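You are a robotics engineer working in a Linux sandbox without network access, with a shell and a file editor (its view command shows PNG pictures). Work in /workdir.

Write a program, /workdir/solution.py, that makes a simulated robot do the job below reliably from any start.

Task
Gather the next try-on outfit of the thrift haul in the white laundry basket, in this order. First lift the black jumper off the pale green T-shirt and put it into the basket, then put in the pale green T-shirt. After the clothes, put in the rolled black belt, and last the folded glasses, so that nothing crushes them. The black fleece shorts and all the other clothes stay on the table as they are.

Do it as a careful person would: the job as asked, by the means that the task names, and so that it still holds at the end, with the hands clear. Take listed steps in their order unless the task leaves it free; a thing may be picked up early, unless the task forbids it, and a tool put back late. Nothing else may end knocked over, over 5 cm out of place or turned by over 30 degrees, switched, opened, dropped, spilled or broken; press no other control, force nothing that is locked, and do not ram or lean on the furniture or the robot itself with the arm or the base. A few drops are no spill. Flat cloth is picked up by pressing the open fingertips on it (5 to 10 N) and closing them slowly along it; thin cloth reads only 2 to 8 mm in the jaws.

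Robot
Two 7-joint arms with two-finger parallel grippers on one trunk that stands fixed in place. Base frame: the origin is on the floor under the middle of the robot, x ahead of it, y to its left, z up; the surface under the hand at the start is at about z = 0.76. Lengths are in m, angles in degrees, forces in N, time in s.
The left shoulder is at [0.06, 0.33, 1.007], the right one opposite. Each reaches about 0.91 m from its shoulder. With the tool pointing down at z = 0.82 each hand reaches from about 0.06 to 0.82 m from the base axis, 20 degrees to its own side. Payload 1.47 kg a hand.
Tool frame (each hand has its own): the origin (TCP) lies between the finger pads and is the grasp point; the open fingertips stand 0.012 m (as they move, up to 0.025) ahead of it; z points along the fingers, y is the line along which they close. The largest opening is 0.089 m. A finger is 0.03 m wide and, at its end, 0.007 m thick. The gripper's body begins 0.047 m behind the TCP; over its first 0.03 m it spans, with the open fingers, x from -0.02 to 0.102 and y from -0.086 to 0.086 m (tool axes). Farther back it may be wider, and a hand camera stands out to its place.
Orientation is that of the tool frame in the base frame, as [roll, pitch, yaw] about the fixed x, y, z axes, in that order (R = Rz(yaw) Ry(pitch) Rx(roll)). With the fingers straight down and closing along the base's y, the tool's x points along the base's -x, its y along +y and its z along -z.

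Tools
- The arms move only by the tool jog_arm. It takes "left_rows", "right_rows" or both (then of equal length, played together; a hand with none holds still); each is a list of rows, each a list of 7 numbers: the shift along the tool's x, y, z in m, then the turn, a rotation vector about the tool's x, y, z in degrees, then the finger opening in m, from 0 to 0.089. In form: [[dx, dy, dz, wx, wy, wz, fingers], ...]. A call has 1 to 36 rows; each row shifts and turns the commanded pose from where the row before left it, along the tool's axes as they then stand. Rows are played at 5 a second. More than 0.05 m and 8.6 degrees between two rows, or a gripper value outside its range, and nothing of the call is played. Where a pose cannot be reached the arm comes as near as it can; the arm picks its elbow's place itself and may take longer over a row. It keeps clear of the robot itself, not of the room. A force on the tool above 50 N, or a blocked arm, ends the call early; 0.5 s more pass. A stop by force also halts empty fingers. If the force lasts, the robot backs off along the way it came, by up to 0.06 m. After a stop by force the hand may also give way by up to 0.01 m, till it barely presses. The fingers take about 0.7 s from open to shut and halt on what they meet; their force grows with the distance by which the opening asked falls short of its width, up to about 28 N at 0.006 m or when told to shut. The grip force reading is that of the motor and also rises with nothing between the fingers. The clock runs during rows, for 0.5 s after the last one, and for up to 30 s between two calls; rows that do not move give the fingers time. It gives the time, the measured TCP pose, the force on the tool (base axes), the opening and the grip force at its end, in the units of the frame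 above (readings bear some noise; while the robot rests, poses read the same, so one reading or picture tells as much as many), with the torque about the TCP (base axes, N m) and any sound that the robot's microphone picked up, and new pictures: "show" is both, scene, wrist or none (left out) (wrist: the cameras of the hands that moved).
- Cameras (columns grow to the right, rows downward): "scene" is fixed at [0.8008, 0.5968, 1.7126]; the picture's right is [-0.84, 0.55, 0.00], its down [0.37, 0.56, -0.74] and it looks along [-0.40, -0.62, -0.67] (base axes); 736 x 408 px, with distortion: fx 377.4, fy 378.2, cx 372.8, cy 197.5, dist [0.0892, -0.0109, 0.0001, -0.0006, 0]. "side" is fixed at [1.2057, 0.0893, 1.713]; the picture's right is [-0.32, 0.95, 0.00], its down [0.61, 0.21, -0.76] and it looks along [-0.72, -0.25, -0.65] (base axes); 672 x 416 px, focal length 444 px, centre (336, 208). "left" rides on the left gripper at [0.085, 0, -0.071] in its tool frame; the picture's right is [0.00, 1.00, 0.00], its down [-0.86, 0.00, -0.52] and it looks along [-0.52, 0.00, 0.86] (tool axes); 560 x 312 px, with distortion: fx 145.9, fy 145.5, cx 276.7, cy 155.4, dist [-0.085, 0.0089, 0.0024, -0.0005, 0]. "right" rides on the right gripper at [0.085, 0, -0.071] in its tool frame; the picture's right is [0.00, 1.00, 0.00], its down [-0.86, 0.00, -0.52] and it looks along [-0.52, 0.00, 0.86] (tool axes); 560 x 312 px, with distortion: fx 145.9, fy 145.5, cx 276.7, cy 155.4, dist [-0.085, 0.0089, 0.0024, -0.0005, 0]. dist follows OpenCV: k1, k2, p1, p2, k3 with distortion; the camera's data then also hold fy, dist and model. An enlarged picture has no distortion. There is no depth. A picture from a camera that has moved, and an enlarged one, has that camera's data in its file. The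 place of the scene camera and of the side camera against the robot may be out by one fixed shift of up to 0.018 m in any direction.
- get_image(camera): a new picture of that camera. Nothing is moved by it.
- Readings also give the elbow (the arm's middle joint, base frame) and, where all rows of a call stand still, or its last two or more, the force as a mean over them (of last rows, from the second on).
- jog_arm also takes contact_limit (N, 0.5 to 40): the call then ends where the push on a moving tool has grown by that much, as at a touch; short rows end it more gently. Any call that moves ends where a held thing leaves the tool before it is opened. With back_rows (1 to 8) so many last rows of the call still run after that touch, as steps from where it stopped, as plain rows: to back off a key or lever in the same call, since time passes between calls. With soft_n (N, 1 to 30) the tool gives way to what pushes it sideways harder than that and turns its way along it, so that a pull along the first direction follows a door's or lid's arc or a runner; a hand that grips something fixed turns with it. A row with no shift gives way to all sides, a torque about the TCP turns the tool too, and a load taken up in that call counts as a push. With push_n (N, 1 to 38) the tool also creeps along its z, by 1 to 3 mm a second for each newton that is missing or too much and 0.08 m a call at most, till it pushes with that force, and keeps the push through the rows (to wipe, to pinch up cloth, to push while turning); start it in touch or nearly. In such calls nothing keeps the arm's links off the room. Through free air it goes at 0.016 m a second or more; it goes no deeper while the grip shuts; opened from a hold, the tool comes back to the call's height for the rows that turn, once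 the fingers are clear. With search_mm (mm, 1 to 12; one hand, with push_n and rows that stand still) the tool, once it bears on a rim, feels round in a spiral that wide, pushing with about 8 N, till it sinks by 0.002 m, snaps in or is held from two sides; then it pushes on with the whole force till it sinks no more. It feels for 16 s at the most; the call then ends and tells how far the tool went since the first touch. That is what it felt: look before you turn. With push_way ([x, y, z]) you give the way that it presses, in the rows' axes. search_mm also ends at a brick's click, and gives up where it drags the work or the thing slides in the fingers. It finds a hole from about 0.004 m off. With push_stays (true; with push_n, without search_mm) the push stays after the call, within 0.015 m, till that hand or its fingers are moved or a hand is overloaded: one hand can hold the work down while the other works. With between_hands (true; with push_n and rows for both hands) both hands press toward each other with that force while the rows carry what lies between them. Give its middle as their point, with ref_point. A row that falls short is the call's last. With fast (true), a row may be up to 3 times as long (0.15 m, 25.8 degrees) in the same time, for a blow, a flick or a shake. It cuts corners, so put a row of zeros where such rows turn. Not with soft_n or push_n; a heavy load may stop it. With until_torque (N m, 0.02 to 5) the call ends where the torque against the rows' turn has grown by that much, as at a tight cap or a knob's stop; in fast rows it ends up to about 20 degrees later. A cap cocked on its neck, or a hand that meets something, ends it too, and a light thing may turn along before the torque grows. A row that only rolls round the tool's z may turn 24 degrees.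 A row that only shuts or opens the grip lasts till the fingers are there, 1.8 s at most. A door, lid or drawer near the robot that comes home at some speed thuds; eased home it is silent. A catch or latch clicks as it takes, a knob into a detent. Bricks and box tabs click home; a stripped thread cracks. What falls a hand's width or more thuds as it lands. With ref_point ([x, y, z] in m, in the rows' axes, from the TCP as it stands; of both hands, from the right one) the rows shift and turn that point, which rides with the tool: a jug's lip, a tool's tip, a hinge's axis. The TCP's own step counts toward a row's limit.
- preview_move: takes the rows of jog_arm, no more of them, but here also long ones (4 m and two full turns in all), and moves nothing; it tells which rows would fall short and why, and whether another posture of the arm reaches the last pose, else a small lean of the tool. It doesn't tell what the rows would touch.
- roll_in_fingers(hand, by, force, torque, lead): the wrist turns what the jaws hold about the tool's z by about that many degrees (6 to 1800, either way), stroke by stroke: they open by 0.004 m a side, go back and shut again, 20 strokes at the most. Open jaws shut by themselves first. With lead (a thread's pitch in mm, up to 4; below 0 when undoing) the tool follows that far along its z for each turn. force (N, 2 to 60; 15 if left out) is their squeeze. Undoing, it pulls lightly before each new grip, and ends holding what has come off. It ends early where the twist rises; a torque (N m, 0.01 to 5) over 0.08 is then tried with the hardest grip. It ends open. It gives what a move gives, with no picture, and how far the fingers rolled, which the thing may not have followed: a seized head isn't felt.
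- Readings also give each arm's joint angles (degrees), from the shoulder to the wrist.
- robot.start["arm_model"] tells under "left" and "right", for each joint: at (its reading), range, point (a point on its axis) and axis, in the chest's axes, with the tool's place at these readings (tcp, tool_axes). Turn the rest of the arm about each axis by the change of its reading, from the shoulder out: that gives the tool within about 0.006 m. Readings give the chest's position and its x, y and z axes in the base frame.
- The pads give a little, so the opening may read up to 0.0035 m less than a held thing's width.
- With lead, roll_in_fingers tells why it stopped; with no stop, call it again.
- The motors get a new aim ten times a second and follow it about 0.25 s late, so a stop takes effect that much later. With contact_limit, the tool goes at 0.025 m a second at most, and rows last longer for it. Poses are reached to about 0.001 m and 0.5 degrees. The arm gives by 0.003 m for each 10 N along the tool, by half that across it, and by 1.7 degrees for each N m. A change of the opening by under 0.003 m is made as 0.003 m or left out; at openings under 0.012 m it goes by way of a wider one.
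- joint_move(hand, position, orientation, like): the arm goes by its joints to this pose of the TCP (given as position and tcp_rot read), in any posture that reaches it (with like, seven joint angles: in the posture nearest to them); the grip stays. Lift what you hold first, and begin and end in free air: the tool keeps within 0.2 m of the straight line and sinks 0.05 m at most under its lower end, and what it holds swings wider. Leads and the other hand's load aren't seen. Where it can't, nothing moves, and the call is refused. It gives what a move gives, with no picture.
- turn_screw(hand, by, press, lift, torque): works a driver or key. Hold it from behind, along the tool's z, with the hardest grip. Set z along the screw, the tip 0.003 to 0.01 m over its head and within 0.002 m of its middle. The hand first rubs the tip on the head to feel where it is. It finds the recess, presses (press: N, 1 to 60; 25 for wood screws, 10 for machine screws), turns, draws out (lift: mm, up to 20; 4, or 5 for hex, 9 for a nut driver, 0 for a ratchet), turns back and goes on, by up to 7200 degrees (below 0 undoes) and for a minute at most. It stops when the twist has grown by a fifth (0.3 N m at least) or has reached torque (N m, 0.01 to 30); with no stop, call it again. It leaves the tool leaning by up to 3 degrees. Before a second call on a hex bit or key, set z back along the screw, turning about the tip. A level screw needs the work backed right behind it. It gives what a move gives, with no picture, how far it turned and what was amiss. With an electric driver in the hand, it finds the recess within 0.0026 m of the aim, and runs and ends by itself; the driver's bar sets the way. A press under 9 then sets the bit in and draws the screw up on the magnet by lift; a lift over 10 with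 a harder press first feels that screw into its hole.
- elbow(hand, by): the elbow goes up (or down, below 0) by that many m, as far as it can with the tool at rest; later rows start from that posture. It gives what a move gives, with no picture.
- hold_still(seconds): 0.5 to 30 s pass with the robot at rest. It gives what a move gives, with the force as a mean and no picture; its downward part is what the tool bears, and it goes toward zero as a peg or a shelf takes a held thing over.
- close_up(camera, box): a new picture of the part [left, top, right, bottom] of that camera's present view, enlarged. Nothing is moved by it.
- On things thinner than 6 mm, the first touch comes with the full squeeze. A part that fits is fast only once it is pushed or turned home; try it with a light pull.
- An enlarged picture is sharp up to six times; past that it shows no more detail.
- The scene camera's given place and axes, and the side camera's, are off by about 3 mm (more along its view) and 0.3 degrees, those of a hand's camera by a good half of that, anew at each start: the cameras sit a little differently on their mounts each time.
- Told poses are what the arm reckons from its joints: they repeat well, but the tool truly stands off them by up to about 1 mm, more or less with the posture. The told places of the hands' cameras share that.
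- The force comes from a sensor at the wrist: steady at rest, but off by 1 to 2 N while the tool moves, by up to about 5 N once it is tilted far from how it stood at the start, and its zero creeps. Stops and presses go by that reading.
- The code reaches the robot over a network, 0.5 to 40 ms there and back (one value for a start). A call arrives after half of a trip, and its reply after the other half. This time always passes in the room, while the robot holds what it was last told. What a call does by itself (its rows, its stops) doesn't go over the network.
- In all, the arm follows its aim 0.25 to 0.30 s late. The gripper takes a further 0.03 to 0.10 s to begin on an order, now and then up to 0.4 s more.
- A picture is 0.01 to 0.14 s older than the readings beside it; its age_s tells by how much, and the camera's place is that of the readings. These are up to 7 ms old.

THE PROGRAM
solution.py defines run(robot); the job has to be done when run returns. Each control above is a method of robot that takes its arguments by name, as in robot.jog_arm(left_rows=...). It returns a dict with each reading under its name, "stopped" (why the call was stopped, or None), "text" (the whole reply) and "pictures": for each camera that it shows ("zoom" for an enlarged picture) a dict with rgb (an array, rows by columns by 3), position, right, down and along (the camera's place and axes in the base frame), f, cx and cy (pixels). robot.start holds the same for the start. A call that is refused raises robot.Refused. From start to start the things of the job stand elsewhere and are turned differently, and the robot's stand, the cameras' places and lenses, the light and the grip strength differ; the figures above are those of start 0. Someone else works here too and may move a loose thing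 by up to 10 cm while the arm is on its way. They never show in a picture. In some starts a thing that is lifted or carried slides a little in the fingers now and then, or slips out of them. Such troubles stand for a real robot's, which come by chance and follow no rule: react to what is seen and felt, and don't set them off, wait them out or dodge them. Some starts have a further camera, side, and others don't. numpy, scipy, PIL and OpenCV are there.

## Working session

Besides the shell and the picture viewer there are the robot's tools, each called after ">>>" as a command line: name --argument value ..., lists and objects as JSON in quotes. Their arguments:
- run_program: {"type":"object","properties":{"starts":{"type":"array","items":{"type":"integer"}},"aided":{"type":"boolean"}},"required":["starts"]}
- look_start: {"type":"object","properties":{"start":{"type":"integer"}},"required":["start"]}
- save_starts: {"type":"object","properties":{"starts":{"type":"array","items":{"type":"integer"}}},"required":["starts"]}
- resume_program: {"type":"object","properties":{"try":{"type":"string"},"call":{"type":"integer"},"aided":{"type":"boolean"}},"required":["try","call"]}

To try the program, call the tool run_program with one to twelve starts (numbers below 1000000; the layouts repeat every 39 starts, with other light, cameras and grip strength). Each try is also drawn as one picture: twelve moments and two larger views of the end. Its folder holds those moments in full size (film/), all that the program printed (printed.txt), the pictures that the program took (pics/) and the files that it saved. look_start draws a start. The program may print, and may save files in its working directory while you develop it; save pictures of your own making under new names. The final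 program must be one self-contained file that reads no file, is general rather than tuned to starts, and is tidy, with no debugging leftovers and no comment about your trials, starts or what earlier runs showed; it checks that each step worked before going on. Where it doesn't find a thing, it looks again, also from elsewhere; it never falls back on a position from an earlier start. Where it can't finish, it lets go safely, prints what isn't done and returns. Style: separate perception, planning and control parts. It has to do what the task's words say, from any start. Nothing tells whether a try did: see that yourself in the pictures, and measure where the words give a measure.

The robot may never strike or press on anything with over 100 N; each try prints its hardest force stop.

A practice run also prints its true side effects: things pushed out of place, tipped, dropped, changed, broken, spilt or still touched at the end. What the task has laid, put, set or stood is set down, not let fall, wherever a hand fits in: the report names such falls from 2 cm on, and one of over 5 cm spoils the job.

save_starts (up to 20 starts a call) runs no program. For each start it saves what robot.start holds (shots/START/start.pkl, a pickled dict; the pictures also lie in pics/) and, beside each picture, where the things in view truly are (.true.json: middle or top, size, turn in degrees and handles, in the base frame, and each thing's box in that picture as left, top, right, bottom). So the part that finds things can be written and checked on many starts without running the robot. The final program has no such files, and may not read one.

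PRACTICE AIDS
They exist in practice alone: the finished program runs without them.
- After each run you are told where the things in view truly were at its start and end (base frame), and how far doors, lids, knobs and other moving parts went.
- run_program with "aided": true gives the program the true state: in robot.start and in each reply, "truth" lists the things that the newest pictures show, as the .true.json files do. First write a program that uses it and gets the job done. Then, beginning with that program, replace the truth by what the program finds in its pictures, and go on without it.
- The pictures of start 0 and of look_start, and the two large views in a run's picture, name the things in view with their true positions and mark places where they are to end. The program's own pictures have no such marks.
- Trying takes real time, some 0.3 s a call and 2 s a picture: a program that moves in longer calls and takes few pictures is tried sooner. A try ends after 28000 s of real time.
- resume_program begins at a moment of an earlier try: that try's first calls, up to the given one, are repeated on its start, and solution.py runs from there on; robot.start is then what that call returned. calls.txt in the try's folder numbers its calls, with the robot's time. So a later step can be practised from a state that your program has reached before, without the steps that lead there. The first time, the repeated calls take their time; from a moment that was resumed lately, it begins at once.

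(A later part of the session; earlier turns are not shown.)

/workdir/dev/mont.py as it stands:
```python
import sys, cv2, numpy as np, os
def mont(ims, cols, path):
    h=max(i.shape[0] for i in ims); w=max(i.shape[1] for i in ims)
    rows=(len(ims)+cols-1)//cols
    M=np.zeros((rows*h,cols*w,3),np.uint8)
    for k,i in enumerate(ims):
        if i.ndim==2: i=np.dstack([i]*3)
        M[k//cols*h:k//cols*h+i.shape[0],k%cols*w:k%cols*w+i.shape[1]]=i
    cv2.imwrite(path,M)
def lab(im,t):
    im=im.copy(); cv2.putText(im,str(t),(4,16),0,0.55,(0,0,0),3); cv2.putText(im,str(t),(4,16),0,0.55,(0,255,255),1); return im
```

```bash
cd /workdir; grep -v -E "free_places|covers" runs/011_start35/log.txt | cut -c1-150 | sed -n '3,200p' | grep -v -E "^[0-9]+ (pinch_up|lay_in|gather_|t_shirt_gone False|set_jaws)"; python3 dev/gaps.py runs/011_*; grep -h find_basket runs/011_start{0,13,16,2}/log.txt | awk '{printf "%s %s%s %s %s | ", $1,$3,$4,$5,$6} /^0 /{print ""}' | sed 's/\[B(//g'
```

```text
0 garment Plan(left basket ([0.64, 0.26, 0.8] l0 r-5)->([0.417, -0.313, 0.857] l6 r0) c0.7) 
6 feel True l [0.641, 0.26, 0.808] w0.0888 F1.6 t13
7 pinch_cloth  l [0.643, 0.256, 0.813] w0.0260 F10.0 t18
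14 find_basket [B([0.506, -0.343] 175.8) 0.789] 
22 find_basket [B([0.507, -0.341] -3.3) 0.693] 
25 feel True l [0.417, -0.313, 0.884] w0.0180 F2.3 t46
33 find_basket [B([0.508, -0.341] 175.9) 0.794] 
33 cloth_in_basket [0.026 []] 
36 t_shirt [P([0.624, 0.292, 0.775] 157) P([0.624, 0.308, 0.775] 157) P([0.64, 0.292, 0.775] 157) ..70] 
36 garment Plan(left basket ([0.624, 0.292, 0.775] l0 r71)->([0.419, -0.319, 0.857] l8 r0) c0.6) 
41 feel True l [0.624, 0.292, 0.784] w0.0888 F2.9 t66
42 pinch_cloth  l [0.626, 0.292, 0.794] w0.0040 F7.6 t72
49 find_basket [B([0.507, -0.344] -4.1) 0.782] 
57 find_basket [B([0.508, -0.341] 176.4) 0.695] 
60 feel True l [0.419, -0.319, 0.881] w0.0040 F3.0 t101
68 find_basket [B([0.507, -0.341] 176.0) 0.805] 
68 cloth_in_basket [0.024 []] 
75 find_basket [B([0.499, -0.339] 175.7) 0.829] 
75 find_belts [S([0.305, 0.334] 267 s0.72)] T([0.301, 0.315, 0.779] -90.0 tilt 1)
75 small_thing Plan(right basket ([0.306, 0.338, 0.782] l10 r-8)->([0.619, -0.333, 0.802] l10 r-8) c3.1) 
81 find_belts [S([0.302, 0.338] 270 s0.72)] T([0.301, 0.315, 0.779] -90.0 tilt 1)
83 find_belts [S([0.301, 0.34] 264 s0.58)] T([0.301, 0.315, 0.779] -90.0 tilt 1)
83 home_in True r [0.307, 0.37, 0.834] w0.0888 F-0.3 t124
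85 feel False r [0.305, 0.372, 0.783] w0.0888 F-0.1 t128
89 !! grip Trouble the right jaws shut to 0.089 m
89 !! pick_up Trouble the right jaws shut to 0.089 m
91 let_go  r [0.301, 0.344, 1.139] w0.0888 F-0.8 t137
99 find_basket [B([0.501, -0.339] 175.4) 0.822] 
99 find_belts [S([0.306, 0.334] 267 s0.70)] T([0.299, 0.313, 0.779] -92.0 tilt 1)
99 small_thing Plan(right basket ([0.307, 0.338, 0.782] l10 r-8)->([0.622, -0.333, 0.802] l10 r-8) c3.1) 
105 find_belts [S([0.301, 0.336] 267 s0.72)] T([0.299, 0.313, 0.779] -92.0 tilt 1)
107 find_belts [S([0.299, 0.338] 267 s0.60)] T([0.299, 0.313, 0.779] -92.0 tilt 1)
107 home_in True r [0.308, 0.368, 0.836] w0.0888 F-0.3 t154
109 feel False r [0.306, 0.371, 0.782] w0.0888 F-0.1 t158
113 !! grip Trouble the right jaws shut to 0.089 m
113 !! pick_up Trouble the right jaws shut to 0.089 m
115 let_go  r [0.3, 0.342, 1.139] w0.0888 F-1.4 t166
123 find_basket [B([0.499, -0.339] 175.4) 0.828] 
123 find_belts [S([0.304, 0.331] 264 s0.67)] T([0.297, 0.311, 0.779] -94.0 tilt 1)
123 small_thing Plan(right basket ([0.305, 0.335, 0.782] l10 r-5)->([0.62, -0.333, 0.802] l10 r-5) c2.3) 
129 find_belts [S([0.299, 0.334] 267 s0.71)] T([0.297, 0.311, 0.779] -94.0 tilt 1)
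131 find_belts [S([0.298, 0.336] 264 s0.60)] T([0.297, 0.311, 0.779] -94.0 tilt 1)
131 home_in True r [0.306, 0.366, 0.834] w0.0888 F-0.4 t184
133 feel False r [0.304, 0.368, 0.782] w0.0888 F-0.3 t187
137 !! grip Trouble the right jaws shut to 0.089 m
137 !! pick_up Trouble the right jaws shut to 0.089 m
139 let_go  r [0.297, 0.341, 1.138] w0.0888 F-1.8 t195
147 find_basket [B([0.499, -0.338] -4.6) 0.817] 
147 find_belts [S([0.302, 0.33] 264 s0.69)] T([0.296, 0.31, 0.779] -93.0 tilt 1)
147 small_thing Plan(right basket ([0.303, 0.334, 0.782] l10 r-5)->([0.619, -0.333, 0.802] l10 r-5) c2.3) 
153 find_belts [S([0.298, 0.333] 267 s0.71)] T([0.296, 0.31, 0.779] -93.0 tilt 1)
155 find_belts [S([0.297, 0.334] 267 s0.59)] T([0.296, 0.31, 0.779] -93.0 tilt 1)
155 home_in True r [0.304, 0.366, 0.836] w0.0888 F0.0 t212
157 feel False r [0.304, 0.368, 0.782] w0.0888 F-0.4 t216
161 !! grip Trouble the right jaws shut to 0.089 m
161 !! pick_up Trouble the right jaws shut to 0.089 m
163 let_go  r [0.296, 0.339, 1.14] w0.0888 F-0.8 t224
171 find_basket [B([0.501, -0.338] 175.4) 0.825] 
171 find_belts [S([0.301, 0.329] 264 s0.68)] T([0.295, 0.309, 0.779] -94.0 tilt 1)
171 small_thing Plan(right basket ([0.302, 0.333, 0.782] l10 r-5)->([0.622, -0.333, 0.802] l10 r-5) c2.3) 
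177 find_belts [S([0.297, 0.333] 264 s0.71)] T([0.295, 0.309, 0.779] -94.0 tilt 1)
179 find_belts [S([0.297, 0.334] 258 s0.59)] T([0.295, 0.309, 0.779] -94.0 tilt 1)
179 home_in True r [0.305, 0.365, 0.836] w0.0888 F-0.8 t244
181 feel False r [0.306, 0.366, 0.781] w0.0888 F-0.5 t248
185 !! grip Trouble the right jaws shut to 0.089 m
185 !! pick_up Trouble the right jaws shut to 0.089 m
187 let_go  r [0.298, 0.338, 1.139] w0.0888 F-0.6 t256
195 find_basket [B([0.499, -0.339] 175.2) 0.817] 
195 find_belts [S([0.3, 0.328] 264 s0.70)] T([0.294, 0.307, 0.779] -95.0 tilt 1)
195 small_thing Plan(right basket ([0.301, 0.332, 0.782] l10 r-5)->([0.62, -0.334, 0.802] l10 r-5) c2.3) 
201 find_belts [S([0.296, 0.33] 264 s0.71)] T([0.294, 0.307, 0.779] -95.0 tilt 1)
203 find_belts [S([0.295, 0.332] 258 s0.60)] T([0.294, 0.307, 0.779] -95.0 tilt 1)
203 home_in True r [0.304, 0.362, 0.836] w0.0888 F-0.5 t273
205 feel False r [0.304, 0.363, 0.782] w0.0888 F-0.4 t277
209 !! grip Trouble the right jaws shut to 0.089 m
209 !! pick_up Trouble the right jaws shut to 0.089 m
211 let_go  r [0.296, 0.336, 1.139] w0.0888 F-0.7 t286
219 find_basket [B([0.5, -0.338] -4.7) 0.815] 
219 find_belts [S([0.299, 0.329] 261 s0.69)] T([0.292, 0.307, 0.779] -96.0 tilt 1)
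219 small_thing Plan(right basket ([0.3, 0.333, 0.782] l10 r-2)->([0.621, -0.333, 0.802] l10 r-2) c1.9) 
225 find_belts [S([0.295, 0.329] 264 s0.72)] T([0.292, 0.307, 0.779] -96.0 tilt 1)
227 find_belts [S([0.294, 0.331] 258 s0.61)] T([0.292, 0.307, 0.779] -96.0 tilt 1)
227 home_in True r [0.303, 0.361, 0.835] w0.0888 F-0.8 t301
229 feel False r [0.303, 0.363, 0.782] w0.0888 F-0.5 t305
233 !! grip Trouble the right jaws shut to 0.089 m
233 !! pick_up Trouble the right jaws shut to 0.089 m
235 let_go  r [0.294, 0.334, 1.14] w0.0888 F-1.0 t313
243 find_basket [B([0.499, -0.339] -4.5) 0.821] 
243 find_belts [S([0.298, 0.326] 261 s0.69)] T([0.291, 0.306, 0.779] -97.0 tilt 1)
243 small_thing Plan(right basket ([0.299, 0.33, 0.782] l10 r-2)->([0.62, -0.333, 0.802] l10 r-2) c1.9) 
249 find_belts [S([0.295, 0.329] 264 s0.72)] T([0.291, 0.306, 0.779] -97.0 tilt 1)
251 find_belts [S([0.293, 0.331] 258 s0.60)] T([0.291, 0.306, 0.779] -97.0 tilt 1)
251 home_in True r [0.303, 0.361, 0.835] w0.0888 F-0.2 t329
253 feel False r [0.302, 0.363, 0.782] w0.0888 F-0.2 t333
257 grip  r [0.294, 0.336, 0.782] w0.0881 F0.4 t338
258 pick_up  r [0.294, 0.335, 0.832] w0.0881 F-2.2 t339
264 find_basket [B([0.499, -0.333] -4.9) 0.725] 
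268 feel True r [0.619, -0.333, 0.786] w0.0876 F-0.4 t359
272 find_basket [B([0.501, -0.329] 175.1) 0.675] 
276 set_down Plan(right basket ([0.294, 0.335, 0.782] l10 r-4)->([0.62, -0.333, 0.802] l10 r-2) c1.9) T([0.611, -0.337, 0.783] -168.0 tilt 1)
284 find_basket [B([0.499, -0.339] 175.9) 0.831] 
284 find_glasses [S([0.526, 0.489] 129 s0.53)] T([0.519, 0.503, 0.781] -46.0 tilt 0)
284 small_thing Plan(left relay ([0.526, 0.489, 0.789] l0 r-70)->([0.42, 0.08, 0.789] l0 r83) c4.1) 
288 find_glasses [S([0.522, 0.499] 134 s1.00)] T([0.519, 0.503, 0.781] -46.0 tilt 0)
290 find_glasses [S([0.524, 0.494] 129 s0.81)] T([0.519, 0.503, 0.781] -46.0 tilt 0)
292 find_glasses [S([0.525, 0.496] 134 s0.80)] T([0.519, 0.503, 0.781] -46.0 tilt 0)
292 home_in True l [0.524, 0.493, 0.835] w0.0883 F-0.2 t378
294 feel False l [0.526, 0.497, 0.789] w0.0883 F-0.2 t382
295 grip  l [0.526, 0.497, 0.79] w0.0456 F3.5 t383
296 pick_up  l [0.525, 0.496, 0.839] w0.0400 F-0.3 t385
301 feel True l [0.42, 0.08, 0.797] w0.0400 F0.6 t397
304 set_down Plan(left relay ([0.525, 0.496, 0.789] l0 r-65)->([0.42, 0.08, 0.789] l0 r83) c4.1) T([0.41, 0.077, 0.781] 49.0 tilt 0)
311 find_basket [B([0.498, -0.339] 175.8) 0.821] 
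311 find_glasses [S([0.419, 0.075] 43 s0.78)] T([0.41, 0.077, 0.781] 49.0 tilt 0)
311 small_thing Plan(right basket ([0.419, 0.075, 0.789] l0 r5)->([0.453, -0.336, 0.802] l0 r5) c0.0) 
316 find_glasses [S([0.414, 0.076] 43 s0.82)] T([0.41, 0.077, 0.781] 49.0 tilt 0)
318 find_glasses [S([0.41, 0.078] 46 s0.86)] T([0.41, 0.077, 0.781] 49.0 tilt 0)
320 find_glasses [S([0.41, 0.077] 44 s0.81)] T([0.41, 0.077, 0.781] 49.0 tilt 0)
320 home_in True r [0.41, 0.077, 0.835] w0.0888 F-0.4 t416
322 feel False r [0.41, 0.078, 0.788] w0.0888 F-0.4 t420
323 grip  r [0.411, 0.078, 0.791] w0.0432 F2.9 t421
324 pick_up  r [0.409, 0.077, 0.839] w0.0400 F-0.6 t422
330 find_basket [B([0.497, -0.335] -3.6) 0.678] 
334 feel True r [0.453, -0.336, 0.879] w0.0400 F2.2 t439
338 find_basket [B([0.498, -0.329] 175.9) 0.749] 
341 set_down Plan(right basket ([0.41, 0.077, 0.789] l0 r6)->([0.453, -0.336, 0.802] l0 r5) c0.0) T([0.445, -0.348, 0.89] -7.0 tilt 30)
runs/011_start0
runs/011_start13
runs/011_start16
runs/011_start2
runs/011_start32
runs/011_start35
0 [0.437,-0.366] 104.9) 0.758] | 
14 [0.442,-0.365] 105.2) 0.736] | 22 [0.441,-0.368] 104.4) 0.701] | 33 [0.441,-0.367] 104.4) 0.770] | 49 [0.44,-0.365] 104.7) 0.786] | 57 [0.441,-0.367] 104.4) 0.709] | 68 [0.441,-0.367] 104.5) 0.774] | 75 [0.44,-0.364] 104.6) 0.832] | 95 [0.44,-0.367] 105.2) 0.802] | 103 [0.441,-0.365] 104.7) 0.835] | 114 [0.44,-0.364] 104.6) 0.832] | 139 [0.44,-0.364] 104.8) 0.832] | 157 [0.442,-0.362] 104.8) 0.697] | 165 [0.442,-0.359] 104.5) 0.716] | 0 [0.368,-0.243] 94.1) 0.726] | 
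13 [0.37,-0.228] 95.1) 0.654] | 21 [0.369,-0.244] 94.2) 0.790] | 32 [0.37,-0.243] 94.3) 0.809] | 47 [0.369,-0.246] 95.4) 0.792] | 55 [0.369,-0.244] 94.4) 0.772] | 66 [0.37,-0.243] 94.2) 0.805] | 73 [0.37,-0.241] 94.0) 0.793] | 92 [0.369,-0.242] 94.6) 0.787] | 109 [0.369,-0.242] 94.6) 0.796] | 126 [0.369,-0.242] 94.5) 0.786] | 146 [0.367,-0.245] 94.8) 0.682] | 154 [0.368,-0.245] 94.8) 0.810] | 165 [0.37,-0.241] 94.1) 0.785] | 181 [0.367,-0.223] 94.6) 0.670] | 189 [0.368,-0.244] 94.8) 0.861] | 0 [0.376,-0.415] 96.2) 0.687] | 
14 [0.38,-0.415] 97.2) 0.715] | 22 [0.381,-0.416] 97.2) 0.669] | 33 [0.379,-0.414] 97.2) 0.777] | 48 [0.379,-0.414] 97.4) 0.780] | 56 [0.38,-0.414] 97.0) 0.767] | 67 [0.38,-0.412] 97.2) 0.801] | 74 [0.378,-0.411] 97.3) 0.805] | 95 [0.378,-0.412] 97.4) 0.813] | 124 [0.378,-0.411] 97.6) 0.810] | 144 [0.378,-0.402] 97.5) 0.703] | 152 [0.379,-0.402] 97.3) 0.780] | 164 [0.379,-0.411] 97.4) 0.810] | 182 [0.378,-0.398] 97.9) 0.678] | 190 [0.379,-0.399] 97.3) 0.718] | 0 [0.648,-0.401] 89.4) 0.740] | 
14 [0.646,-0.382] 88.6) 0.607] | 20 [0.647,-0.392] 88.5) 0.605] | 30 [0.648,-0.39] 88.6) 0.732] | 48 [0.647,-0.386] 88.9) 0.628] | 54 [0.647,-0.391] 88.5) 0.615] | 65 [0.647,-0.389] 88.5) 0.697] | 73 [0.648,-0.393] 88.3) 0.828] | 94 [0.648,-0.38] 88.6) 0.690] | 102 [0.644,-0.382] 88.3) 0.788] | 114 [0.647,-0.393] 88.3) 0.836] | 140 [0.648,-0.393] 88.6) 0.825] | 159 [0.646,-0.391] 88.7) 0.607] | 167 [0.645,-0.382] 89.0) 0.808] | 
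```

```bash
cd /workdir; ls runs/011_start13/film runs/011_start13/pics | head -40; python3 - <<'E'
import sys; sys.path.insert(0,'dev')
from mont import *
ims=[lab(cv2.imread(f'runs/011_start{s}/film.png')[620:980],str(s)) for s in (0,13,16,2,35)]
mont(ims,1,'out/a.png')
E
```

```text
runs/011_start13/film:
00_0s.png
01_24s.png
02_38s.png
03_60s.png
04_80s.png
05_98s.png
06_115s.png
07_142s.png
08_170s.png
09_194s.png
10_229s.png
11_253s.png

runs/011_start13/pics:
000_left.json
000_left.png
000_right.json
000_right.png
000_scene.json
000_scene.png
000_side.json
000_side.png
004_left.json
004_left.png
014_left.json
014_left.png
015_right.json
015_right.png
016_scene.json
016_scene.png
017_side.json
017_side.png
024_left.json
024_left.png
025_right.json
025_right.png
026_scene.json
026_scene.png
027_side.json
```

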